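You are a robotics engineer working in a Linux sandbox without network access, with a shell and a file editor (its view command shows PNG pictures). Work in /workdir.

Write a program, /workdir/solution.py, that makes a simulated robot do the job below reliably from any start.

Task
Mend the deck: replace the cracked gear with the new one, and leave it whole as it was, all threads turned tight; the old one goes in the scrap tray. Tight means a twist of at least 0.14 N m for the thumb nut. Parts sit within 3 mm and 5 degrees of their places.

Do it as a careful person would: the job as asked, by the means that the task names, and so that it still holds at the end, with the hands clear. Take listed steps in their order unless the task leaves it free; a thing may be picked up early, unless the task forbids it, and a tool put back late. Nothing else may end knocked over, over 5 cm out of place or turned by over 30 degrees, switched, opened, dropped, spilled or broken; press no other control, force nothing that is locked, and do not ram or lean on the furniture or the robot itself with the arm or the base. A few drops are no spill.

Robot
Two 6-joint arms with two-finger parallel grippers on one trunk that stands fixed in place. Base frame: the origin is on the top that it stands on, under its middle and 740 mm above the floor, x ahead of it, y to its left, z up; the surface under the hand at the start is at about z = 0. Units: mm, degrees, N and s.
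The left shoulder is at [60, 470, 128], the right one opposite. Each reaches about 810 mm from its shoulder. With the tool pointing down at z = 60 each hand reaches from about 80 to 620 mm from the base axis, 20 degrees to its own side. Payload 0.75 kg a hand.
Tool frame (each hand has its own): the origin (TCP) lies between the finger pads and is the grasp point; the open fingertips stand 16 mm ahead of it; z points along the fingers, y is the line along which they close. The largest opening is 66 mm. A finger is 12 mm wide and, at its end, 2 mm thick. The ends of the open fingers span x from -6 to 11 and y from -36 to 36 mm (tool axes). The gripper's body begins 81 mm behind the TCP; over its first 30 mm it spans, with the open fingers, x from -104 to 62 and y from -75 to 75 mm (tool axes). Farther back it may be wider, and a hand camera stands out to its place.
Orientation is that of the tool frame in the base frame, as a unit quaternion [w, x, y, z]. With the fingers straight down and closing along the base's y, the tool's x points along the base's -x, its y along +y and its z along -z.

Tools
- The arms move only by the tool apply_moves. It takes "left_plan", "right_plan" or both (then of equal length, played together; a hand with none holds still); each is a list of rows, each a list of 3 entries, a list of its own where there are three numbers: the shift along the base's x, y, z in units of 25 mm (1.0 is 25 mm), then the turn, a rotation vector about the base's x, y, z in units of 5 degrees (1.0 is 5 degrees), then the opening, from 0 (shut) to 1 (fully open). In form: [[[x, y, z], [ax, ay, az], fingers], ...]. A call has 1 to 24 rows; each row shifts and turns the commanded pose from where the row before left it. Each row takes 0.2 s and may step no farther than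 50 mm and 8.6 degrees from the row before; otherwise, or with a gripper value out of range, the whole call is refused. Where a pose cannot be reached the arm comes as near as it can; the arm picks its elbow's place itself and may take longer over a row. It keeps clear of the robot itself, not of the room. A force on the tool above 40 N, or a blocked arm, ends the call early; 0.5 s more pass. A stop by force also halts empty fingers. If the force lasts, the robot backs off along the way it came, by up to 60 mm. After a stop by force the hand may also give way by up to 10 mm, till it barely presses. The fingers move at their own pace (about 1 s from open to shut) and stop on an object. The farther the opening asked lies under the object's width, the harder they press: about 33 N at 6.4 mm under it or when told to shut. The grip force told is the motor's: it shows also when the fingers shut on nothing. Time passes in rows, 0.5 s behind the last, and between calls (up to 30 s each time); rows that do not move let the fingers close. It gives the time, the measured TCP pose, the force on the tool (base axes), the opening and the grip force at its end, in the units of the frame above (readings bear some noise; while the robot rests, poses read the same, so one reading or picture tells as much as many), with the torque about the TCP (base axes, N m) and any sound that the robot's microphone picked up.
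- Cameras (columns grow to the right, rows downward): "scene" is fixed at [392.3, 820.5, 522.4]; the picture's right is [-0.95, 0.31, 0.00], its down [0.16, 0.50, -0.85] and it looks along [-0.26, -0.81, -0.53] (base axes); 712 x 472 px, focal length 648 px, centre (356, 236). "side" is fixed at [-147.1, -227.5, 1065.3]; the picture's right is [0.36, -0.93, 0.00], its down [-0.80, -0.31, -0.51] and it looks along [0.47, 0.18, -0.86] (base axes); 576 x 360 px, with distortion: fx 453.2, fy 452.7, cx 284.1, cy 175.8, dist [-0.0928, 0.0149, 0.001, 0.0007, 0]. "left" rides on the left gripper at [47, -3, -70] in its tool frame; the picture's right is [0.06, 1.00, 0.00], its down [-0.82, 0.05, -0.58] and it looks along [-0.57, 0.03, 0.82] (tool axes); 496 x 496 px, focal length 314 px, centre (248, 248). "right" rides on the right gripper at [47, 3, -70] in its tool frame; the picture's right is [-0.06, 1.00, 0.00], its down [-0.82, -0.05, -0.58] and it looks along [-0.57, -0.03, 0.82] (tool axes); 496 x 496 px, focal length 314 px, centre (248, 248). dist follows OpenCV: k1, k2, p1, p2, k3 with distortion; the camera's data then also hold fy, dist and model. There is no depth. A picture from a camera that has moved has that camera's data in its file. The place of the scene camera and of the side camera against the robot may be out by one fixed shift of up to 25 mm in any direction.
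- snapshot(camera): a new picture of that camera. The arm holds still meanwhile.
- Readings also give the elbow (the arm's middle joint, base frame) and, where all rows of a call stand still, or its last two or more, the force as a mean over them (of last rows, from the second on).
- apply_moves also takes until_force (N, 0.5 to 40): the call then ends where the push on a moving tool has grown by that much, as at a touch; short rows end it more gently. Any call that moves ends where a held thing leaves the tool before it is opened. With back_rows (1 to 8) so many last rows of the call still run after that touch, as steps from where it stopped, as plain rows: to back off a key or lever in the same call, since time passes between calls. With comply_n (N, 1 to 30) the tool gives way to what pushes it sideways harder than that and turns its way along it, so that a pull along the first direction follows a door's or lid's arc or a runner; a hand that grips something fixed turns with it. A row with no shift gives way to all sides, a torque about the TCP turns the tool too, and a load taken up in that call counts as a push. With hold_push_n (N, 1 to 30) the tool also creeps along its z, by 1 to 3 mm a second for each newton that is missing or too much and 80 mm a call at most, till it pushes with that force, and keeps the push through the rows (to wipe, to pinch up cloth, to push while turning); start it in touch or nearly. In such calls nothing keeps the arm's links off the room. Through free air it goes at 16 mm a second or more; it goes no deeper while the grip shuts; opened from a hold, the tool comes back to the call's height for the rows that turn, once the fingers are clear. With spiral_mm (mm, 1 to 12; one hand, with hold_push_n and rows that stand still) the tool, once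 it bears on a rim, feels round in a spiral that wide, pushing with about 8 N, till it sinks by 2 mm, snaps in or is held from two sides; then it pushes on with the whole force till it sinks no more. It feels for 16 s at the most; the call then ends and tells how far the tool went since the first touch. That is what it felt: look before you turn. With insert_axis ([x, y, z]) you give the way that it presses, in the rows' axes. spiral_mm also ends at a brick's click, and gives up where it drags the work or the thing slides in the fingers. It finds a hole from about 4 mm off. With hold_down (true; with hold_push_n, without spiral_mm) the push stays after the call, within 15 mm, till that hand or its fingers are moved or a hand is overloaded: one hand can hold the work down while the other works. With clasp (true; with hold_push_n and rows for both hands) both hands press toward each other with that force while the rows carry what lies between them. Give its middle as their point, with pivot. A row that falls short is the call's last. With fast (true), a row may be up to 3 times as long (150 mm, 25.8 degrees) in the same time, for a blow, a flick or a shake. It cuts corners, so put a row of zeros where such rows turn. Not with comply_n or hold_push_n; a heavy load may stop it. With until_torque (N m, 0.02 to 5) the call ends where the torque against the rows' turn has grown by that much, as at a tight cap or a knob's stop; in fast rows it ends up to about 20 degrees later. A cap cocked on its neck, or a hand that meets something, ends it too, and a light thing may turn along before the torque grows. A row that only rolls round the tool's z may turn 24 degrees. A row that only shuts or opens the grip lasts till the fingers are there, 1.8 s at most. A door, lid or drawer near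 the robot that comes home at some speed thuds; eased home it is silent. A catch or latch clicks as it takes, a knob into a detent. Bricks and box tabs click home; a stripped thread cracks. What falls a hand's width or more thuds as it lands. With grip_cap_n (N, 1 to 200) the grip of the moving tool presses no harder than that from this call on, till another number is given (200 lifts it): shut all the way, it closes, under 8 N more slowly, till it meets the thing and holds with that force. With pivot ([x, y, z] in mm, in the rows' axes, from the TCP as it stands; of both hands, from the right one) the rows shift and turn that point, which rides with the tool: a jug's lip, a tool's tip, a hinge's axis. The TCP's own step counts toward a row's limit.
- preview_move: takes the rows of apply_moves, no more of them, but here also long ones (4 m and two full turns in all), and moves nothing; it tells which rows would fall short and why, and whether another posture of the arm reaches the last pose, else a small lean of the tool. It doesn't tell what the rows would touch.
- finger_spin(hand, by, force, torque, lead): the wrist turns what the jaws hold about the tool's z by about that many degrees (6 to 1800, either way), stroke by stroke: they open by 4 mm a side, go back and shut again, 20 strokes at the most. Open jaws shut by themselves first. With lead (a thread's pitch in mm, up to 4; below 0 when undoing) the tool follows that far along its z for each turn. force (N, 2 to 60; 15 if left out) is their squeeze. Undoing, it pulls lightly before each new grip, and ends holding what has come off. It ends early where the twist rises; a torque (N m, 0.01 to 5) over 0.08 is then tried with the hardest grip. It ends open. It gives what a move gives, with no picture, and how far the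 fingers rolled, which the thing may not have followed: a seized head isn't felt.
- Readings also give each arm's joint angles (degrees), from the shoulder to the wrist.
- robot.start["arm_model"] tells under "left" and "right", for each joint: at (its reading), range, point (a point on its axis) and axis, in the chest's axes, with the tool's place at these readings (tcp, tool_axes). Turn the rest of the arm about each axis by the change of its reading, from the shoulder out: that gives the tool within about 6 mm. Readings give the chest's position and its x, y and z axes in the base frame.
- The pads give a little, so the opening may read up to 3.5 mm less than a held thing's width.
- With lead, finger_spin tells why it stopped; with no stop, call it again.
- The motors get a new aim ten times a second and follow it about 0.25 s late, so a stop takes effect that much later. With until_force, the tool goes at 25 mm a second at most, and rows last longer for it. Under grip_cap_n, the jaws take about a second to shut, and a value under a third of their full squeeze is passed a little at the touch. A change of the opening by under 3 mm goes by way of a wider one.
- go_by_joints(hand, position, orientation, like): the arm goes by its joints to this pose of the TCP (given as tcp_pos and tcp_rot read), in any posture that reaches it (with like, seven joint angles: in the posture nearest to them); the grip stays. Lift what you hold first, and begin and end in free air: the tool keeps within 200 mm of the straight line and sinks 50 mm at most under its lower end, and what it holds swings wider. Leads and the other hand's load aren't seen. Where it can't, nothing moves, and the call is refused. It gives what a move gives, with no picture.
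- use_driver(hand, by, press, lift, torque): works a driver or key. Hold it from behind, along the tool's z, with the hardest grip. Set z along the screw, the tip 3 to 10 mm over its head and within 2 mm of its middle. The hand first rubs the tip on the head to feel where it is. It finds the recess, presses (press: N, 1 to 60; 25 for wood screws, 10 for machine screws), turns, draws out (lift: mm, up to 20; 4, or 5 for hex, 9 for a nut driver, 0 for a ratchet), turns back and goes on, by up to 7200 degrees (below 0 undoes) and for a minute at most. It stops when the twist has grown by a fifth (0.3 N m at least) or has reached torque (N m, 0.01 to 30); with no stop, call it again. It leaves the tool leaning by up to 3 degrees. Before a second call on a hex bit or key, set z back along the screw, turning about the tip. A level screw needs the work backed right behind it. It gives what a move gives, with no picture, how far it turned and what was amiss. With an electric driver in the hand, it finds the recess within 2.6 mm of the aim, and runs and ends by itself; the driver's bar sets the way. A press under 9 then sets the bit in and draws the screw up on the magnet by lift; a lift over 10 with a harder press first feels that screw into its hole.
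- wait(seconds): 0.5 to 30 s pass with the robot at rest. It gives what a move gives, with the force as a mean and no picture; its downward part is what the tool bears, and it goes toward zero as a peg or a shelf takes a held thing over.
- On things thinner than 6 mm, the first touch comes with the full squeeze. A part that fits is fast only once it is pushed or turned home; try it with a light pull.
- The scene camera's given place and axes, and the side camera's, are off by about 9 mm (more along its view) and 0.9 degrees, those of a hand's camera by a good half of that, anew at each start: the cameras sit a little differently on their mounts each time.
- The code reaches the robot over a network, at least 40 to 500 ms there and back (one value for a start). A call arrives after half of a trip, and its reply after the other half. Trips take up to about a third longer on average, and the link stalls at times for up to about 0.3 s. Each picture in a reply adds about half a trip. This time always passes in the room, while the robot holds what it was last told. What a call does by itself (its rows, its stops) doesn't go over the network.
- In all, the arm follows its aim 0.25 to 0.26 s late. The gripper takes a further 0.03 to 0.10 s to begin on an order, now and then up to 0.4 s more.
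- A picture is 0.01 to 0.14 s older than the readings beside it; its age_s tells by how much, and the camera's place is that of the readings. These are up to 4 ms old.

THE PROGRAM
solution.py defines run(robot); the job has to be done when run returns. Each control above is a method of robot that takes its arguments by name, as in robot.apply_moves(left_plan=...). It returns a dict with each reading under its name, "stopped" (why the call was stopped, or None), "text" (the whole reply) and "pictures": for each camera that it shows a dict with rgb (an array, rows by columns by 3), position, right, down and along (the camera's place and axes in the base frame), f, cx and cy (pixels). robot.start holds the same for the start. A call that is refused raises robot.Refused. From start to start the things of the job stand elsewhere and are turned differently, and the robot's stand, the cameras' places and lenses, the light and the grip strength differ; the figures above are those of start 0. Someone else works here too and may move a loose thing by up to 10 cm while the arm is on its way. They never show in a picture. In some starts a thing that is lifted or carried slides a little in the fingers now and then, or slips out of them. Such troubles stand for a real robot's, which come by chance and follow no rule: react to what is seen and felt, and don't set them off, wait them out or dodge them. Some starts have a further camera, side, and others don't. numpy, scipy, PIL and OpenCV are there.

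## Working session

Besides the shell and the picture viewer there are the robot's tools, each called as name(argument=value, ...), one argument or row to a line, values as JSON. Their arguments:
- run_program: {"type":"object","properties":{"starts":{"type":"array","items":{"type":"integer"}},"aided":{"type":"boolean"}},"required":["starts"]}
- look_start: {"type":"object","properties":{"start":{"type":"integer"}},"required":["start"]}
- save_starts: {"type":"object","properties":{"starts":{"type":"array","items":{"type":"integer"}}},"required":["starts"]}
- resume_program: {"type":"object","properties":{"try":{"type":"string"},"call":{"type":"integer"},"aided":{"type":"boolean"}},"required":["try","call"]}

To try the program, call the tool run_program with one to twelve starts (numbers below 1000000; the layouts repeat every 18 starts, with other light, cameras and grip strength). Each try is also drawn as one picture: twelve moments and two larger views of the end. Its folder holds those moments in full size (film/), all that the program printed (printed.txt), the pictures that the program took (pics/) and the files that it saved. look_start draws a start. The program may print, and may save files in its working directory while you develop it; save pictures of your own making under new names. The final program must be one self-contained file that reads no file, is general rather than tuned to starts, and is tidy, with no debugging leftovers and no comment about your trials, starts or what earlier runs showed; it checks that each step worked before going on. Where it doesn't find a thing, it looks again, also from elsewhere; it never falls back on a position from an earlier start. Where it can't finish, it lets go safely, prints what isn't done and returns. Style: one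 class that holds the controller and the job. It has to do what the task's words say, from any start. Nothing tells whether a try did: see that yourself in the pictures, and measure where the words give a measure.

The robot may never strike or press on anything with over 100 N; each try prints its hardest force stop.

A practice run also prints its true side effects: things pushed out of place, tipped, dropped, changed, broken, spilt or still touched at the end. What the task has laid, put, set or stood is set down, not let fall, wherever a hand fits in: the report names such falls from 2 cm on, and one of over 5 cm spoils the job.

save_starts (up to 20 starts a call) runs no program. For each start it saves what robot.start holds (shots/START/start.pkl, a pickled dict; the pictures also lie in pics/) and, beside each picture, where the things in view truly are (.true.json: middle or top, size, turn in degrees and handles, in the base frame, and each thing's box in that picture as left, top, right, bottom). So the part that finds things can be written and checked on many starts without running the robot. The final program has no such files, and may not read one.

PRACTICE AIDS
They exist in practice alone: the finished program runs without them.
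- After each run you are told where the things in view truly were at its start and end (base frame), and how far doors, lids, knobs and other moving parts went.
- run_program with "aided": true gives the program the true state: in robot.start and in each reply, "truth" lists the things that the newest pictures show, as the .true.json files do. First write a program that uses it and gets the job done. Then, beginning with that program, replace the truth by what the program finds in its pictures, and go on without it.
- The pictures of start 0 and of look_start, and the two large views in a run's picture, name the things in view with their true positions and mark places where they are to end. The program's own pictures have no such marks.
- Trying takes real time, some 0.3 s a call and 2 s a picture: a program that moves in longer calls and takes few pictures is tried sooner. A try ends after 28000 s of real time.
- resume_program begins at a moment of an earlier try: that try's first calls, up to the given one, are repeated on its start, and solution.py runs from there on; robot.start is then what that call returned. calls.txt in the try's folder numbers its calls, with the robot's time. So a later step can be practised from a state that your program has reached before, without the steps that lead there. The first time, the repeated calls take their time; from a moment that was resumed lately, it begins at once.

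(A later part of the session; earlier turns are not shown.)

View /workdir/runs/002_start1/pics/000_scene.png

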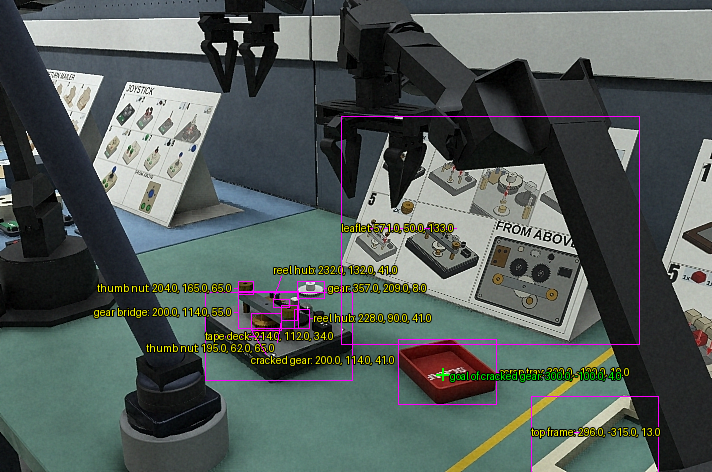

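```bash
cd /workdir; cat > summ.py <<'E'
import pickle,json,glob,numpy as np
for s in range(18):
    d=pickle.load(open(f'shots/{s}/start.pkl','rb'))
    th={}
    vis={}
    for f in sorted(glob.glob(f'shots/{s}/pics/*.true.json')):
        cam=f.split('_')[-1].split('.')[0]
        for t in json.load(open(f))['things']:
            key=(t['name'],tuple(t.get('centre',t.get('top'))))
            th.setdefault(key,t); vis.setdefault(key,[]).append(cam)
    print('== start',s,'L',d['left_tcp_pos'],'R',d['right_tcp_pos'],'sh',d['arm_model']['left']['point'][1],d['chest position'])
    for c,p in d['pictures'].items():
        print('   cam',c,np.round(p['position']),np.round(p['along'],2),p['rgb'].shape,p['f'],p.get('dist'))
    for k,t in sorted(th.items()):
        if k[0]=='reel hub': continue
        print('     ',k,t['size'],t['yaw'],vis[k])
E
python3 summ.py > summ.txt; head -c 29000 summ.txt
```

```text
== start 0 L [380.9, 424.9, 298.3] R [396.9, -469.5, 292.4] sh [60.0, 470.0, 0.0] [0.1, -0.0, 128.0]
   cam scene [392. 820. 522.] [-0.26 -0.81 -0.53] (472, 712, 3) 648.4 None
   cam right [ 351. -467.  363.] [ 0.56 -0.03 -0.83] (496, 496, 3) 313.8 None
   cam left [334. 422. 369.] [ 0.56  0.04 -0.83] (496, 496, 3) 313.8 None
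   cam side [-147. -228. 1065.] [ 0.47  0.18 -0.86] (360, 576, 3) 453.2 [-0.0928  0.0149  0.001   0.0007  0.    ]
      ('cracked gear', (95.0, 299.0, 41.0)) [39.0, 39.0, 16.0] -86.0 ['left', 'right', 'scene', 'side']
      ('gear', (361.0, 340.0, 8.0)) [39.0, 39.0, 16.0] 158.0 ['left', 'right', 'scene', 'side']
      ('gear bridge', (95.0, 299.0, 55.0)) [122.0, 18.0, 9.0] -86.0 ['left', 'right', 'scene', 'side']
      ('keypad case', (246.0, -360.0, 13.0)) [86.0, 188.0, 26.0] -90.0 ['left', 'right', 'scene', 'side']
      ('leaflet', (509.0, 228.0, 133.0)) [420.0, 193.0, 265.0] -90.0 ['left', 'right', 'scene', 'side']
      ('leaflet', (515.0, -255.0, 133.0)) [420.0, 193.0, 265.0] -90.0 ['left', 'right', 'scene', 'side']
      ('scrap tray', (144.0, 92.0, 4.0)) [70.0, 90.0] 124.0 ['left', 'right', 'scene', 'side']
      ('switch board', (246.0, -235.0, 6.0)) [59.0, 160.0, 11.0] -87.0 ['left', 'right', 'scene', 'side']
      ('tape deck', (109.0, 300.0, 34.0)) [170.0, 124.0, 67.0] -86.0 ['left', 'right', 'scene', 'side']
      ('thumb nut', (91.0, 351.0, 65.0)) [20.0, 20.0, 12.0] -86.0 ['left', 'right', 'scene', 'side']
      ('thumb nut', (99.0, 247.0, 65.0)) [20.0, 20.0, 12.0] -86.0 ['left', 'right', 'scene', 'side']
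== start 1 L [300.6, 292.0, 320.4] R [288.7, -4.7, 217.5] sh [60.0, 470.0, 0.0] [-0.1, -0.0, 127.9]
   cam scene [-246. -493.  411.] [ 0.68  0.67 -0.31] (472, 712, 3) 648.4 None
   cam right [242.  -0. 287.] [ 0.57 -0.05 -0.82] (496, 496, 3) 313.8 None
   cam left [254. 288. 391.] [ 0.57  0.04 -0.82] (496, 496, 3) 313.8 None
   cam side [ 61. 172. 921.] [ 0.23 -0.14 -0.96] (360, 576, 3) 392.0 [-0.0928  0.0149  0.001   0.0007  0.    ]
      ('cracked gear', (200.0, 114.0, 41.0)) [39.0, 39.0, 16.0] -95.0 ['left', 'right', 'scene', 'side']
      ('gear', (357.0, 209.0, 8.0)) [39.0, 39.0, 16.0] 46.0 ['left', 'right', 'scene', 'side']
      ('gear bridge', (200.0, 114.0, 55.0)) [122.0, 18.0, 9.0] -95.0 ['left', 'right', 'scene', 'side']
      ('leaflet', (571.0, 50.0, 133.0)) [420.0, 193.0, 265.0] -88.0 ['left', 'right', 'scene', 'side']
      ('scrap tray', (300.0, -100.0, 4.0)) [70.0, 90.0] 159.0 ['left', 'right', 'scene', 'side']
      ('scrap tray', (300.0, -100.0, 10.0)) [80.0, 100.0, 20.0] 159.0 ['left', 'right', 'scene', 'side']
      ('tape deck', (214.0, 112.0, 34.0)) [170.0, 124.0, 67.0] -95.0 ['left', 'right', 'scene', 'side']
      ('thumb nut', (195.0, 62.0, 65.0)) [20.0, 20.0, 12.0] -95.0 ['left', 'right', 'scene', 'side']
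      ('thumb nut', (204.0, 165.0, 65.0)) [20.0, 20.0, 12.0] -95.0 ['left', 'right', 'scene', 'side']
      ('top frame', (296.0, -315.0, 13.0)) [86.0, 188.0, 25.0] -92.0 ['left', 'right', 'scene', 'side']
== start 2 L [354.6, 457.8, 241.7] R [395.5, -468.8, 203.2] sh [60.0, 470.0, 0.0] [-0.1, -0.1, 128.1]
   cam scene [-423.  777.  338.] [ 0.7  -0.68 -0.19] (472, 712, 3) 648.4 None
   cam right [ 349. -466.  273.] [ 0.56 -0.03 -0.83] (496, 496, 3) 313.8 None
   cam left [309. 454. 311.] [ 0.56  0.04 -0.83] (496, 496, 3) 313.8 None
   cam side [-279.  217. 1414.] [ 0.34 -0.09 -0.94] (360, 576, 3) 453.2 [-0.0928  0.0149  0.001   0.0007  0.    ]
      ('cracked gear', (65.0, 211.0, 41.0)) [39.0, 39.0, 16.0] -38.0 ['left', 'right', 'scene', 'side']
      ('gear', (223.0, 315.0, 8.0)) [39.0, 39.0, 16.0] -5.0 ['left', 'right', 'scene', 'side']
      ('gear bridge', (65.0, 211.0, 55.0)) [122.0, 18.0, 9.0] -38.0 ['left', 'right', 'scene', 'side']
      ('keypad case', (196.0, -360.0, 13.0)) [86.0, 188.0, 26.0] -90.0 ['left', 'right', 'scene', 'side']
      ('leaflet', (440.0, 278.0, 133.0)) [420.0, 193.0, 265.0] -89.0 ['left', 'right', 'scene', 'side']
      ('leaflet', (465.0, -255.0, 133.0)) [420.0, 193.0, 265.0] -90.0 ['left', 'right', 'scene', 'side']
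      ('scrap tray', (251.0, 150.0, 4.0)) [70.0, 90.0] 164.0 ['left', 'right', 'scene', 'side']
      ('scrap tray', (251.0, 150.0, 10.0)) [80.0, 100.0, 20.0] 164.0 ['left', 'right', 'scene', 'side']
      ('switch board', (196.0, -235.0, 6.0)) [59.0, 160.0, 11.0] -87.0 ['left', 'right', 'scene', 'side']
      ('tape deck', (73.0, 222.0, 34.0)) [170.0, 124.0, 67.0] -38.0 ['left', 'right', 'scene', 'side']
      ('thumb nut', (23.0, 243.0, 65.0)) [20.0, 20.0, 12.0] -38.0 ['left', 'right', 'scene', 'side']
      ('thumb nut', (106.0, 180.0, 65.0)) [20.0, 20.0, 12.0] -38.0 ['left', 'right', 'scene', 'side']
      ('top frame', (196.0, -115.0, 13.0)) [86.0, 188.0, 25.0] -92.0 ['left', 'right', 'scene', 'side']
== start 3 L [372.1, 314.4, 220.2] R [288.0, -23.6, 218.4] sh [60.0, 470.0, 0.0] [0.1, 0.0, 128.0]
   cam scene [-223. -482.  357.] [ 0.59  0.77 -0.22] (472, 712, 3) 648.4 None
   cam right [241. -21. 288.] [ 0.57 -0.04 -0.82] (496, 496, 3) 313.8 None
   cam left [326. 312. 290.] [ 0.56  0.04 -0.83] (496, 496, 3) 313.8 None
   cam side [ 92. 258. 927.] [ 0.2  -0.26 -0.94] (360, 576, 3) 453.2 [-0.0928  0.0149  0.001   0.0007  0.    ]
      ('cracked gear', (185.0, 80.0, 41.0)) [39.0, 39.0, 16.0] -108.0 ['left', 'right', 'scene', 'side']
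      ('gear', (403.0, 110.0, 8.0)) [39.0, 39.0, 16.0] 114.0 ['left', 'right', 'scene', 'side']
      ('gear bridge', (185.0, 80.0, 55.0)) [122.0, 18.0, 9.0] -108.0 ['left', 'right', 'scene', 'side']
      ('leaflet', (601.0, 62.0, 133.0)) [420.0, 193.0, 265.0] -98.0 ['left', 'right', 'scene', 'side']
      ('scrap tray', (392.0, -32.0, 4.0)) [70.0, 90.0] 3.0 ['left', 'right', 'scene', 'side']
      ('scrap tray', (392.0, -32.0, 10.0)) [80.0, 100.0, 20.0] 3.0 ['left', 'right', 'scene', 'side']
      ('switch board', (346.0, -385.0, 6.0)) [59.0, 160.0, 11.0] -87.0 ['left', 'right', 'scene', 'side']
      ('tape deck', (198.0, 75.0, 34.0)) [170.0, 124.0, 67.0] -108.0 ['left', 'right', 'scene', 'side']
      ('thumb nut', (168.0, 30.0, 65.0)) [20.0, 20.0, 12.0] -108.0 ['left', 'right', 'scene', 'side']
      ('thumb nut', (201.0, 129.0, 65.0)) [20.0, 20.0, 12.0] -108.0 ['left', 'right', 'scene', 'side']
      ('top frame', (346.0, -265.0, 13.0)) [86.0, 188.0, 25.0] -92.0 ['left', 'right', 'scene', 'side']
== start 4 L [320.0, 309.6, 277.0] R [288.4, -8.0, 218.1] sh [60.0, 470.0, 0.0] [-0.1, 0.1, 128.2]
   cam scene [-220. -450.  455.] [ 0.58  0.71 -0.4 ] (472, 712, 3) 648.4 None
   cam right [242.  -5. 288.] [ 0.57 -0.05 -0.82] (496, 496, 3) 313.8 None
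   cam left [274. 306. 347.] [ 0.56  0.04 -0.82] (496, 496, 3) 313.8 None
   cam side [ 36. 269. 883.] [ 0.24 -0.29 -0.92] (360, 576, 3) 453.2 [-0.0928  0.0149  0.001   0.0007  0.    ]
      ('cracked gear', (249.0, 113.0, 41.0)) [39.0, 39.0, 16.0] -84.0 ['left', 'right', 'scene', 'side']
      ('gear', (380.0, -28.0, 8.0)) [39.0, 39.0, 16.0] -33.0 ['left', 'right', 'scene', 'side']
      ('gear bridge', (249.0, 113.0, 55.0)) [122.0, 18.0, 9.0] -84.0 ['left', 'right', 'scene', 'side']
      ('leaflet', (544.0, 139.0, 133.0)) [420.0, 193.0, 265.0] -91.0 ['left', 'right', 'scene', 'side']
      ('scrap tray', (251.0, -90.0, 4.0)) [70.0, 90.0] -57.0 ['left', 'right', 'scene', 'side']
      ('scrap tray', (251.0, -90.0, 10.0)) [80.0, 100.0, 20.0] -57.0 ['left', 'right', 'scene', 'side']
      ('tape deck', (262.0, 115.0, 34.0)) [170.0, 124.0, 67.0] -84.0 ['left', 'right', 'scene', 'side']
      ('thumb nut', (243.0, 165.0, 65.0)) [20.0, 20.0, 12.0] -84.0 ['left', 'right', 'scene', 'side']
      ('thumb nut', (254.0, 62.0, 65.0)) [20.0, 20.0, 12.0] -84.0 ['left', 'right', 'scene', 'side']
      ('top frame', (296.0, -315.0, 13.0)) [86.0, 188.0, 25.0] -92.0 ['left', 'right', 'scene', 'side']
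== start 5 L [372.2, 373.6, 264.8] R [352.5, -32.1, 220.6] sh [60.0, 470.0, 0.0] [-0.0, -0.1, 127.9]
   cam scene [-116. -524.  368.] [ 0.47  0.85 -0.25] (472, 712, 3) 648.4 None
   cam right [306. -29. 290.] [ 0.57 -0.04 -0.82] (496, 496, 3) 313.8 None
   cam left [326. 371. 335.] [ 0.56  0.04 -0.83] (496, 496, 3) 313.8 None
   cam side [109. 320. 937.] [ 0.18 -0.29 -0.94] (360, 576, 3) 453.2 [-0.0928  0.0149  0.001   0.0007  0.    ]
      ('cracked gear', (177.0, 91.0, 41.0)) [39.0, 39.0, 16.0] -35.0 ['left', 'right', 'scene', 'side']
      ('gear', (369.0, 155.0, 8.0)) [39.0, 39.0, 16.0] -29.0 ['left', 'right', 'scene', 'side']
      ('gear bridge', (177.0, 91.0, 55.0)) [122.0, 18.0, 9.0] -35.0 ['left', 'right', 'scene', 'side']
      ('leaflet', (600.0, 127.0, 133.0)) [420.0, 193.0, 265.0] -91.0 ['left', 'right', 'scene', 'side']
      ('scrap tray', (396.0, -6.0, 4.0)) [70.0, 90.0] -131.0 ['left', 'right', 'scene', 'side']
      ('scrap tray', (396.0, -6.0, 10.0)) [80.0, 100.0, 20.0] -131.0 ['left', 'right', 'scene', 'side']
      ('switch board', (346.0, -385.0, 6.0)) [59.0, 160.0, 11.0] -87.0 ['left', 'right', 'scene', 'side']
      ('tape deck', (185.0, 102.0, 34.0)) [170.0, 124.0, 67.0] -35.0 ['left', 'right', 'scene', 'side']
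      ('thumb nut', (135.0, 121.0, 65.0)) [20.0, 20.0, 12.0] -35.0 ['left', 'right', 'scene', 'side']
      ('thumb nut', (220.0, 61.0, 65.0)) [20.0, 20.0, 12.0] -35.0 ['left', 'right', 'scene', 'side']
      ('top frame', (346.0, -265.0, 13.0)) [86.0, 188.0, 25.0] -92.0 ['left', 'right', 'scene', 'side']
== start 6 L [323.3, 142.2, 275.8] R [267.2, -110.1, 276.6] sh [60.0, 470.0, 0.0] [-0.2, -0.0, 127.8]
   cam scene [-155. -542.  463.] [ 0.6   0.69 -0.4 ] (472, 712, 3) 648.4 None
   cam right [ 221. -107.  346.] [ 0.57 -0.04 -0.82] (496, 496, 3) 313.8 None
   cam left [276. 138. 346.] [ 0.57  0.04 -0.82] (496, 496, 3) 313.8 None
   cam side [ 21. -24. 925.] [ 0.29  0.06 -0.96] (360, 576, 3) 354.5 [-0.0928  0.0149  0.001   0.0007  0.    ]
      ('cracked gear', (393.0, 37.0, 41.0)) [39.0, 39.0, 16.0] -113.0 ['left', 'right', 'scene', 'side']
      ('gear', (364.0, 222.0, 8.0)) [39.0, 39.0, 16.0] 120.0 ['left', 'right', 'scene', 'side']
      ('gear bridge', (393.0, 37.0, 55.0)) [122.0, 18.0, 9.0] -113.0 ['left', 'right', 'scene', 'side']
      ('leaflet', (631.0, 85.0, 133.0)) [420.0, 193.0, 265.0] -91.0 ['left', 'right', 'scene', 'side']
      ('scrap tray', (198.0, 27.0, 4.0)) [70.0, 90.0] -74.0 ['left', 'right', 'scene', 'side']
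      ('scrap tray', (198.0, 27.0, 10.0)) [80.0, 100.0, 20.0] -74.0 ['left', 'right', 'scene', 'side']
      ('switch board', (346.0, -385.0, 6.0)) [59.0, 160.0, 11.0] -87.0 ['left', 'right', 'scene', 'side']
      ('tape deck', (406.0, 32.0, 34.0)) [170.0, 124.0, 67.0] -113.0 ['left', 'right', 'scene', 'side']
      ('thumb nut', (373.0, -11.0, 65.0)) [20.0, 20.0, 12.0] -113.0 ['left', 'right', 'scene', 'side']
      ('thumb nut', (413.0, 85.0, 65.0)) [20.0, 20.0, 12.0] -113.0 ['left', 'right', 'scene', 'side']
      ('top frame', (346.0, -265.0, 13.0)) [86.0, 188.0, 25.0] -92.0 ['left', 'right', 'scene', 'side']
== start 7 L [269.9, 229.5, 313.8] R [288.8, 1.0, 217.9] sh [60.0, 470.0, 0.0] [0.1, 0.1, 128.2]
   cam scene [-179. -411.  447.] [ 0.56  0.75 -0.36] (472, 712, 3) 648.4 None
   cam right [242.   5. 288.] [ 0.57 -0.05 -0.82] (496, 496, 3) 313.8 None
   cam left [223. 226. 384.] [ 0.57  0.04 -0.82] (496, 496, 3) 313.8 None
   cam side [ 99. 227. 898.] [ 0.18 -0.13 -0.97] (360, 576, 3) 392.8 [-0.0928  0.0149  0.001   0.0007  0.    ]
      ('cracked gear', (222.0, 76.0, 41.0)) [39.0, 39.0, 16.0] -63.0 ['left', 'right', 'scene', 'side']
      ('gear', (400.0, 104.0, 8.0)) [39.0, 39.0, 16.0] 10.0 ['left', 'right', 'scene', 'side']
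      ('gear bridge', (222.0, 76.0, 55.0)) [122.0, 18.0, 9.0] -63.0 ['left', 'right', 'scene', 'side']
      ('leaflet', (565.0, 140.0, 133.0)) [420.0, 193.0, 265.0] -90.0 ['left', 'right', 'scene', 'side']
      ('scrap tray', (277.0, 253.0, 4.0)) [70.0, 90.0] 79.0 ['left', 'right', 'scene', 'side']
      ('scrap tray', (277.0, 253.0, 10.0)) [80.0, 100.0, 20.0] 79.0 ['left', 'right', 'scene', 'side']
      ('switch board', (296.0, -335.0, 6.0)) [59.0, 160.0, 11.0] -87.0 ['left', 'right', 'scene', 'side']
      ('tape deck', (234.0, 82.0, 34.0)) [170.0, 124.0, 67.0] -63.0 ['left', 'right', 'scene', 'side']
      ('thumb nut', (198.0, 122.0, 65.0)) [20.0, 20.0, 12.0] -63.0 ['left', 'right', 'scene', 'side']
      ('thumb nut', (246.0, 29.0, 65.0)) [20.0, 20.0, 12.0] -63.0 ['left', 'right', 'scene', 'side']
      ('top frame', (296.0, -215.0, 13.0)) [86.0, 188.0, 25.0] -92.0 ['left', 'right', 'scene', 'side']
== start 8 L [289.1, 203.8, 280.1] R [288.3, -11.8, 217.9] sh [60.0, 470.0, 0.0] [-0.1, -0.0, 128.0]
   cam scene [-278.  494.  448.] [ 0.71 -0.6  -0.36] (472, 712, 3) 648.4 None
   cam right [240.  -8. 288.] [ 0.57 -0.05 -0.82] (496, 496, 3) 313.8 None
   cam left [243. 201. 350.] [ 0.57  0.04 -0.82] (496, 496, 3) 313.8 None
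   cam side [  7. -61. 892.] [ 0.35  0.13 -0.93] (360, 576, 3) 426.8 [-0.0928  0.0149  0.001   0.0007  0.    ]
      ('cracked gear', (282.0, 131.0, 41.0)) [39.0, 39.0, 16.0] -139.0 ['left', 'right', 'scene', 'side']
      ('gear', (444.0, 166.0, 8.0)) [39.0, 39.0, 16.0] 31.0 ['left', 'right', 'scene', 'side']
      ('gear bridge', (282.0, 131.0, 55.0)) [122.0, 18.0, 9.0] -139.0 ['left', 'right', 'scene', 'side']
      ('leaflet', (603.0, 68.0, 133.0)) [420.0, 193.0, 265.0] -88.0 ['left', 'right', 'scene', 'side']
      ('scrap tray', (335.0, -122.0, 4.0)) [70.0, 90.0] -107.0 ['left', 'right', 'scene', 'side']
      ('scrap tray', (335.0, -122.0, 10.0)) [80.0, 100.0, 20.0] -107.0 ['left', 'right', 'scene', 'side']
      ('switch board', (346.0, -385.0, 6.0)) [59.0, 160.0, 11.0] -87.0 ['left', 'right', 'scene', 'side']
      ('tape deck', (291.0, 120.0, 34.0)) [170.0, 124.0, 67.0] -139.0 ['left', 'right', 'scene', 'side']
      ('thumb nut', (243.0, 96.0, 65.0)) [20.0, 20.0, 12.0] -139.0 ['left', 'right', 'scene', 'side']
      ('thumb nut', (321.0, 165.0, 65.0)) [20.0, 20.0, 12.0] -139.0 ['left', 'right', 'scene', 'side']
      ('top frame', (346.0, -265.0, 13.0)) [86.0, 188.0, 25.0] -92.0 ['left', 'right', 'scene', 'side']
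== start 9 L [320.3, 148.1, 266.1] R [335.8, -107.6, 255.5] sh [60.0, 470.0, 0.0] [-0.0, -0.1, 128.0]
   cam scene [107. 807. 390.] [ 0.2  -0.93 -0.29] (472, 712, 3) 648.4 None
   cam right [ 290. -104.  326.] [ 0.57 -0.04 -0.82] (496, 496, 3) 313.8 None
   cam left [274. 144. 336.] [ 0.57  0.04 -0.82] (496, 496, 3) 313.8 None
   cam side [ 90. 125. 946.] [ 0.19 -0.03 -0.98] (360, 576, 3) 359.2 [-0.0928  0.0149  0.001   0.0007  0.    ]
      ('cracked gear', (191.0, 18.0, 41.0)) [39.0, 39.0, 16.0] -36.0 ['left', 'right', 'scene', 'side']
      ('gear', (371.0, 122.0, 8.0)) [39.0, 39.0, 16.0] -157.0 ['left', 'right', 'scene', 'side']
      ('gear bridge', (191.0, 18.0, 55.0)) [122.0, 18.0, 9.0] -36.0 ['left', 'right', 'scene', 'side']
      ('leaflet', (615.0, -405.0, 133.0)) [420.0, 193.0, 265.0] -90.0 ['left', 'right', 'scene', 'side']
      ('leaflet', (623.0, 98.0, 133.0)) [420.0, 193.0, 265.0] -90.0 ['left', 'right', 'scene', 'side']
      ('scrap tray', (414.0, -50.0, 4.0)) [70.0, 90.0] -150.0 ['left', 'right', 'scene', 'side']
      ('scrap tray', (414.0, -50.0, 10.0)) [80.0, 100.0, 20.0] -150.0 ['left', 'right', 'scene', 'side']
      ('switch board', (346.0, -385.0, 6.0)) [59.0, 160.0, 11.0] -87.0 ['left', 'right', 'scene', 'side']
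      ('tape deck', (199.0, 29.0, 34.0)) [170.0, 124.0, 67.0] -36.0 ['left', 'right', 'scene', 'side']
      ('thumb nut', (149.0, 48.0, 65.0)) [20.0, 20.0, 12.0] -36.0 ['left', 'right', 'scene', 'side']
      ('thumb nut', (233.0, -12.0, 65.0)) [20.0, 20.0, 12.0] -36.0 ['left', 'right', 'scene', 'side']
      ('top frame', (346.0, -265.0, 13.0)) [86.0, 188.0, 25.0] -92.0 ['left', 'right', 'scene', 'side']
== start 10 L [282.1, 429.0, 331.2] R [395.4, -470.9, 203.1] sh [60.0, 470.0, 0.0] [0.0, 0.0, 127.9]
   cam scene [ 94. 808. 516.] [ 0.2  -0.85 -0.49] (472, 712, 3) 648.4 None
   cam right [ 350. -467.  274.] [ 0.56 -0.04 -0.82] (496, 496, 3) 313.8 None
   cam left [236. 426. 401.] [ 0.57  0.04 -0.82] (496, 496, 3) 313.8 None
   cam side [  92. -105. 1069.] [ 0.28  0.14 -0.95] (360, 576, 3) 416.0 [-0.0928  0.0149  0.001   0.0007  0.    ]
      ('cracked gear', (208.0, 243.0, 41.0)) [39.0, 39.0, 16.0] -63.0 ['left', 'right', 'scene', 'side']
      ('gear', (356.0, 221.0, 8.0)) [39.0, 39.0, 16.0] -13.0 ['left', 'right', 'scene', 'side']
      ('gear bridge', (208.0, 243.0, 55.0)) [122.0, 18.0, 9.0] -63.0 ['left', 'right', 'scene', 'side']
      ('keypad case', (296.0, -410.0, 13.0)) [86.0, 188.0, 26.0] -90.0 ['left', 'right', 'scene', 'side']
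      ('leaflet', (552.0, 200.0, 133.0)) [420.0, 193.0, 265.0] -96.0 ['left', 'right', 'scene', 'side']
      ('leaflet', (565.0, -305.0, 133.0)) [420.0, 193.0, 265.0] -90.0 ['left', 'right', 'scene', 'side']
      ('scrap tray', (350.0, 24.0, 4.0)) [70.0, 90.0] 128.0 ['left', 'right', 'scene', 'side']
      ('switch board', (296.0, -285.0, 6.0)) [59.0, 160.0, 11.0] -87.0 ['left', 'right', 'scene', 'side']
      ('tape deck', (220.0, 249.0, 34.0)) [170.0, 124.0, 67.0] -63.0 ['left', 'right', 'scene', 'side']
      ('thumb nut', (184.0, 289.0, 65.0)) [20.0, 20.0, 12.0] -63.0 ['left', 'right', 'scene', 'side']
      ('thumb nut', (231.0, 196.0, 65.0)) [20.0, 20.0, 12.0] -63.0 ['left', 'right', 'scene', 'side']
      ('top frame', (296.0, -165.0, 13.0)) [86.0, 188.0, 25.0] -92.0 ['left', 'right', 'scene', 'side']
== start 11 L [302.8, 289.3, 325.9] R [350.0, -45.2, 217.7] sh [60.0, 470.0, 0.0] [-0.1, -0.2, 128.1]
   cam scene [137. 781. 363.] [ 0.12 -0.96 -0.25] (472, 712, 3) 648.4 None
   cam right [304. -41. 288.] [ 0.56 -0.05 -0.82] (496, 496, 3) 313.8 None
   cam left [257. 285. 396.] [ 0.56  0.04 -0.82] (496, 496, 3) 313.8 None
   cam side [-181.   22. 1214.] [ 0.38  0.04 -0.92] (360, 576, 3) 453.2 [-0.0928  0.0149  0.001   0.0007  0.    ]
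      ('cracked gear', (255.0, 145.0, 41.0)) [39.0, 39.0, 16.0] -49.0 ['left', 'right', 'scene', 'side']
      ('gear', (225.0, -2.0, 8.0)) [39.0, 39.0, 16.0] 52.0 ['left', 'right', 'scene', 'side']
      ('gear bridge', (255.0, 145.0, 55.0)) [122.0, 18.0, 9.0] -49.0 ['left', 'right', 'scene', 'side']
      ('leaflet', (548.0, -12.0, 133.0)) [420.0, 193.0, 265.0] -90.0 ['left', 'right', 'scene', 'side']
      ('scrap tray', (353.0, -130.0, 4.0)) [70.0, 90.0] -135.0 ['left', 'right', 'scene', 'side']
      ('scrap tray', (353.0, -130.0, 10.0)) [80.0, 100.0, 20.0] -135.0 ['left', 'right', 'scene', 'side']
      ('switch board', (296.0, -435.0, 6.0)) [59.0, 160.0, 11.0] -87.0 ['left', 'right', 'scene', 'side']
      ('tape deck', (265.0, 154.0, 34.0)) [170.0, 124.0, 67.0] -49.0 ['left', 'right', 'scene', 'side']
      ('thumb nut', (221.0, 184.0, 65.0)) [20.0, 20.0, 12.0] -49.0 ['left', 'right', 'scene', 'side']
      ('thumb nut', (289.0, 105.0, 65.0)) [20.0, 20.0, 12.0] -49.0 ['left', 'right', 'scene', 'side']
      ('top frame', (296.0, -315.0, 13.0)) [86.0, 188.0, 25.0] -92.0 ['left', 'right', 'scene', 'side']
== start 12 L [328.9, 257.7, 275.3] R [352.2, -31.6, 218.1] sh [60.0, 470.0, 0.0] [-0.1, -0.2, 128.0]
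   cam scene [-214.  537.  472.] [ 0.68 -0.63 -0.38] (472, 712, 3) 648.4 None
   cam right [306. -27. 288.] [ 0.57 -0.04 -0.82] (496, 496, 3) 313.8 None
   cam left [283. 254. 345.] [ 0.56  0.04 -0.82] (496, 496, 3) 313.8 None
   cam side [ 128. -182.  877.] [ 0.23  0.35 -0.91] (360, 576, 3) 453.2 [-0.0928  0.0149  0.001   0.0007  0.    ]
      ('cracked gear', (290.0, 123.0, 41.0)) [39.0, 39.0, 16.0] -90.0 ['left', 'right', 'scene', 'side']
      ('gear', (477.0, 151.0, 8.0)) [39.0, 39.0, 16.0] 171.0 ['left', 'right', 'scene', 'side']
      ('gear bridge', (290.0, 123.0, 55.0)) [122.0, 18.0, 9.0] -90.0 ['left', 'right', 'scene', 'side']
      ('leaflet', (623.0, 78.0, 133.0)) [420.0, 193.0, 265.0] -89.0 ['left', 'right', 'scene', 'side']
      ('scrap tray', (436.0, -102.0, 4.0)) [70.0, 90.0] -96.0 ['left', 'right', 'scene', 'side']
      ('scrap tray', (436.0, -102.0, 10.0)) [80.0, 100.0, 20.0] -96.0 ['left', 'right', 'scene', 'side']
      ('switch board', (346.0, -385.0, 6.0)) [59.0, 160.0, 11.0] -87.0 ['left', 'right', 'scene', 'side']
      ('tape deck', (304.0, 123.0, 34.0)) [170.0, 124.0, 67.0] -90.0 ['left', 'right', 'scene', 'side']
      ('thumb nut', (289.0, 175.0, 65.0)) [20.0, 20.0, 12.0] -90.0 ['left', 'right', 'scene', 'side']
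      ('thumb nut', (290.0, 71.0, 65.0)) [20.0, 20.0, 12.0] -90.0 ['left', 'right', 'scene', 'side']
      ('top frame', (346.0, -265.0, 13.0)) [86.0, 188.0, 25.0] -92.0 ['left', 'right', 'scene', 'side']
== start 13 L [322.5, 442.9, 263.1] R [289.0, 5.1, 218.4] sh [60.0, 470.0, 0.0] [0.1, 0.2, 127.9]
   cam scene [  -1. -498.  329.] [ 0.11  0.96 -0.25] (472, 712, 3) 637.2 None
   cam right [242.   9. 288.] [ 0.57 -0.04 -0.82] (496, 496, 3) 313.8 None
   cam left [276. 440. 334.] [ 0.56  0.04 -0.82] (496, 496, 3) 313.8 None
   cam side [-174.  100. 1233.] [ 0.28  0.07 -0.96] (360, 576, 3) 453.2 [-0.0928  0.0149  0.001   0.0007  0.    ]
      ('cracked gear', (132.0, 268.0, 41.0)) [39.0, 39.0, 16.0] -92.0 ['left', 'right', 'scene', 'side']
      ('gear', (292.0, 300.0, 8.0)) [39.0, 39.0, 16.0] 101.0 ['left', 'right', 'scene', 'side']
      ('gear bridge', (132.0, 268.0, 55.0)) [122.0, 18.0, 9.0] -92.0 ['left', 'right', 'scene', 'side']
      ('keypad case', (196.0, -360.0, 13.0)) [86.0, 188.0, 26.0] -90.0 ['left', 'right', 'scene', 'side']
      ('leaflet', (463.0, 253.0, 133.0)) [420.0, 193.0, 265.0] -91.0 ['left', 'right', 'scene', 'side']
      ('leaflet', (465.0, -255.0, 133.0)) [420.0, 193.0, 265.0] -90.0 ['left', 'right', 'scene', 'side']
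      ('scrap tray', (130.0, 45.0, 4.0)) [70.0, 90.0] -79.0 ['left', 'right', 'scene', 'side']
      ('scrap tray', (130.0, 45.0, 10.0)) [80.0, 100.0, 20.0] -79.0 ['left', 'right', 'scene', 'side']
      ('switch board', (196.0, -235.0, 6.0)) [59.0, 160.0, 11.0] -87.0 ['left', 'right', 'scene', 'side']
      ('tape deck', (146.0, 268.0, 34.0)) [170.0, 124.0, 67.0] -92.0 ['left', 'right', 'scene', 'side']
      ('thumb nut', (130.0, 216.0, 65.0)) [20.0, 20.0, 12.0] -92.0 ['left', 'right', 'scene', 'side']
      ('thumb nut', (133.0, 320.0, 65.0)) [20.0, 20.0, 12.0] -92.0 ['left', 'right', 'scene', 'side']
      ('top frame', (196.0, -115.0, 13.0)) [86.0, 188.0, 25.0] -92.0 ['left', 'right', 'scene', 'side']
== start 14 L [313.1, 162.5, 268.0] R [347.1, -64.1, 218.1] sh [60.0, 470.0, 0.0] [-0.1, 0.1, 128.0]
   cam scene [-317.  464.  356.] [ 0.77 -0.6  -0.23] (472, 712, 3) 648.4 None
   cam right [299. -60. 288.] [ 0.56 -0.04 -0.82] (496, 496, 3) 313.8 None
   cam left [267. 160. 338.] [ 0.56  0.04 -0.82] (496, 496, 3) 313.8 None
   cam side [ 112. -186.  890.] [ 0.23  0.31 -0.92] (360, 576, 3) 453.2 [-0.0928  0.0149  0.001   0.0007  0.    ]
      ('cracked gear', (231.0, 76.0, 41.0)) [39.0, 39.0, 16.0] -80.0 ['left', 'right', 'scene', 'side']
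      ('gear', (431.0, 103.0, 8.0)) [39.0, 39.0, 16.0] 154.0 ['left', 'right', 'scene', 'side']
      ('gear bridge', (231.0, 76.0, 55.0)) [122.0, 18.0, 9.0] -80.0 ['left', 'right', 'scene', 'side']
      ('leaflet', (613.0, 32.0, 133.0)) [420.0, 193.0, 265.0] -84.0 ['left', 'right', 'scene', 'side']
      ('scrap tray', (401.0, -87.0, 4.0)) [70.0, 90.0] 170.0 ['left', 'right', 'scene', 'side']
      ('scrap tray', (401.0, -87.0, 10.0)) [80.0, 100.0, 20.0] 170.0 ['left', 'right', 'scene', 'side']
      ('tape deck', (245.0, 78.0, 34.0)) [170.0, 124.0, 67.0] -80.0 ['left', 'right', 'scene', 'side']
      ('thumb nut', (222.0, 127.0, 65.0)) [20.0, 20.0, 12.0] -80.0 ['left', 'right', 'scene', 'side']
      ('thumb nut', (240.0, 25.0, 65.0)) [20.0, 20.0, 12.0] -80.0 ['left', 'right', 'scene', 'side']
      ('top frame', (346.0, -365.0, 13.0)) [86.0, 188.0, 25.0] -92.0 ['left', 'right', 'scene', 'side']
== start 15 L [314.1, 359.9, 298.2] R [395.6, -469.5, 203.3] sh [60.0, 470.0, 0.0] [0.1, -0.0, 128.0]
   cam scene [ 80. 917. 550.] [ 0.17 -0.84 -0.52] (472, 712, 3) 648.4 None
   cam right [ 349. -466.  274.] [ 0.56 -0.03 -0.82] (496, 496, 3) 313.8 None
   cam left [268. 357. 368.] [ 0.57  0.04 -0.82] (496, 496, 3) 313.8 None
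   cam side [ 314.   98. 1151.] [-0.1   0.17 -0.98] (360, 576, 3) 453.2 [-0.0928  0.0149  0.001   0.0007  0.    ]
      ('cracked gear', (150.0, 252.0, 41.0)) [39.0, 39.0, 16.0] -73.0 ['left', 'right', 'scene', 'side']
      ('gear', (348.0, 295.0, 8.0)) [39.0, 39.0, 16.0] 177.0 ['left', 'right', 'scene', 'side']
      ('gear bridge', (150.0, 252.0, 55.0)) [122.0, 18.0, 9.0] -73.0 ['left', 'right', 'scene', 'side']
      ('keypad case', (246.0, -310.0, 13.0)) [86.0, 188.0, 26.0] -90.0 ['left', 'right', 'scene', 'side']
      ('leaflet', (515.0, -205.0, 133.0)) [420.0, 193.0, 265.0] -90.0 ['left', 'right', 'scene', 'side']
      ('leaflet', (529.0, 349.0, 133.0)) [420.0, 193.0, 265.0] -90.0 ['left', 'right', 'scene', 'side']
      ('scrap tray', (344.0, 198.0, 4.0)) [70.0, 90.0] -101.0 ['left', 'right', 'scene', 'side']
      ('scrap tray', (344.0, 198.0, 10.0)) [80.0, 100.0, 20.0] -101.0 ['left', 'right', 'scene', 'side']
      ('switch board', (246.0, -185.0, 6.0)) [59.0, 160.0, 11.0] -87.0 ['left', 'right', 'scene', 'side']
      ('tape deck', (163.0, 256.0, 34.0)) [170.0, 124.0, 67.0] -73.0 ['left', 'right', 'scene', 'side']
      ('thumb nut', (134.0, 302.0, 65.0)) [20.0, 20.0, 12.0] -73.0 ['left', 'right', 'scene', 'side']
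      ('thumb nut', (165.0, 202.0, 65.0)) [20.0, 20.0, 12.0] -73.0 ['left', 'right', 'scene', 'side']
== start 16 L [354.0, 221.9, 220.3] R [331.4, -119.7, 219.4] sh [60.0, 470.0, 0.0] [-0.1, -0.1, 128.0]
   cam scene [-280. -432.  492.] [ 0.65  0.65 -0.39] (472, 712, 3) 648.4 None
   cam right [ 284. -116.  289.] [ 0.57 -0.04 -0.82] (496, 496, 3) 313.8 None
   cam left [308. 219. 290.] [ 0.56  0.04 -0.82] (496, 496, 3) 313.8 None
   cam side [143. 131. 962.] [ 0.12 -0.02 -0.99] (360, 576, 3) 354.0 [-0.0928  0.0149  0.001   0.0007  0.    ]
      ('cracked gear', (201.0, 59.0, 41.0)) [39.0, 39.0, 16.0] -97.0 ['left', 'right', 'scene', 'side']
      ('gear', (475.0, 52.0, 8.0)) [39.0, 39.0, 16.0] -112.0 ['left', 'right', 'scene', 'side']
      ('gear bridge', (201.0, 59.0, 55.0)) [122.0, 18.0, 9.0] -97.0 ['left', 'right', 'scene', 'side']
      ('keypad case', (346.0, -510.0, 13.0)) [86.0, 188.0, 26.0] -90.0 ['left', 'right', 'scene', 'side']
      ('leaflet', (615.0, -405.0, 133.0)) [420.0, 193.0, 265.0] -90.0 ['left', 'right', 'scene', 'side']
      ('leaflet', (619.0, 125.0, 133.0)) [420.0, 193.0, 265.0] -89.0 ['left', 'right', 'scene', 'side']
      ('scrap tray', (402.0, -35.0, 4.0)) [70.0, 90.0] -95.0 ['left', 'right', 'scene', 'side']
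      ('scrap tray', (402.0, -35.0, 10.0)) [80.0, 100.0, 20.0] -95.0 ['left', 'right', 'scene', 'side']
      ('switch board', (346.0, -385.0, 6.0)) [59.0, 160.0, 11.0] -87.0 ['left', 'right', 'scene', 'side']
      ('tape deck', (215.0, 57.0, 34.0)) [170.0, 124.0, 67.0] -97.0 ['left', 'right', 'scene', 'side']
      ('thumb nut', (195.0, 7.0, 65.0)) [20.0, 20.0, 12.0] -97.0 ['left', 'right', 'scene', 'side']
      ('thumb nut', (208.0, 111.0, 65.0)) [20.0, 20.0, 12.0] -97.0 ['left', 'right', 'scene', 'side']
      ('top frame', (346.0, -265.0, 13.0)) [86.0, 188.0, 25.0] -92.0 ['left', 'right', 'scene', 'side']
== start 17 L [288.9, 422.4, 311.4] R [395.7, -470.7, 203.3] sh [60.0, 470.0, 0.0] [-0.1, 0.1, 127.9]
   cam scene [-366. -711.  399.] [ 0.72  0.66 -0.21] (472, 712, 3) 648.4 None
   cam right [ 350. -468.  274.] [ 0.56 -0.03 -0.83] (496, 496, 3) 313.8 None
   cam left [242. 419. 382.] [ 0.57  0.04 -0.82] (496, 496, 3) 313.8 None
   cam side [ -93.  197. 1050.] [ 0.38 -0.14 -0.92] (360, 576, 3) 453.2 [-0.0928  0.0149  0.001   0.0007  0.    ]
      ('cracked gear', (274.0, 236.0, 41.0)) [39.0, 39.0, 16.0] -113.0 ['left', 'right', 'scene', 'side']
      ('gear', (203.0, 435.0, 8.0)) [39.0, 39.0, 16.0] -23.0 ['left', 'right', 'scene', 'side']
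      ('gear bridge', (274.0, 236.0, 55.0)) [122.0, 18.0, 9.0] -113.0 ['left', 'right', 'scene', 'side']
      ('keypad case', (246.0, -360.0, 13.0)) [86.0, 188.0, 26.0] -90.0 ['left', 'right', 'scene', 'side']
      ('leaflet', (498.0, 324.0, 133.0)) [420.0, 193.0, 265.0] -88.0 ['left', 'right', 'scene', 'side']
      ('leaflet', (515.0, -255.0, 133.0)) [420.0, 193.0, 265.0] -90.0 ['left', 'right', 'scene', 'side']
      ('scrap tray', (279.0, 23.0, 4.0)) [70.0, 90.0] -83.0 ['left', 'right', 'scene', 'side']
      ('switch board', (246.0, -235.0, 6.0)) [59.0, 160.0, 11.0] -87.0 ['left', 'right', 'scene', 'side']
      ('tape deck', (287.0, 230.0, 34.0)) [170.0, 124.0, 67.0] -113.0 ['left', 'right', 'scene', 'side']
      ('thumb nut', (254.0, 188.0, 65.0)) [20.0, 20.0, 12.0] -113.0 ['left', 'right', 'scene', 'side']
      ('thumb nut', (295.0, 283.0, 65.0)) [20.0, 20.0, 12.0] -113.0 ['left', 'right', 'scene', 'side']
      ('top frame', (246.0, -115.0, 13.0)) [86.0, 188.0, 25.0] -92.0 ['left', 'right', 'scene', 'side']
```

```bash
cd /workdir; python3 -c "
import pickle,numpy as np,cv2
for cam,name in (('scene','m_scene'),('side','m_side')):
  for part in (0,1):
    ims=[]
    for s in range(9*part,9*part+9):
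        d=pickle.load(open(f'shots/{s}/start.pkl','rb'))
        im=d['pictures'][cam]['rgb'][:,:,::-1].copy() if cam in d['pictures'] else np.zeros((400,600,3),np.uint8)
        im=cv2.resize(im,(640,420),interpolation=cv2.INTER_AREA)
        cv2.putText(im,str(s),(10,30),0,1,(0,255,255),2)
        ims.append(im)
    cv2.imwrite(f'pics/{name}{part}.png',np.vstack([np.hstack(ims[i*3:i*3+3]) for i in range(3)]))
"
```

```text
(no output)
```

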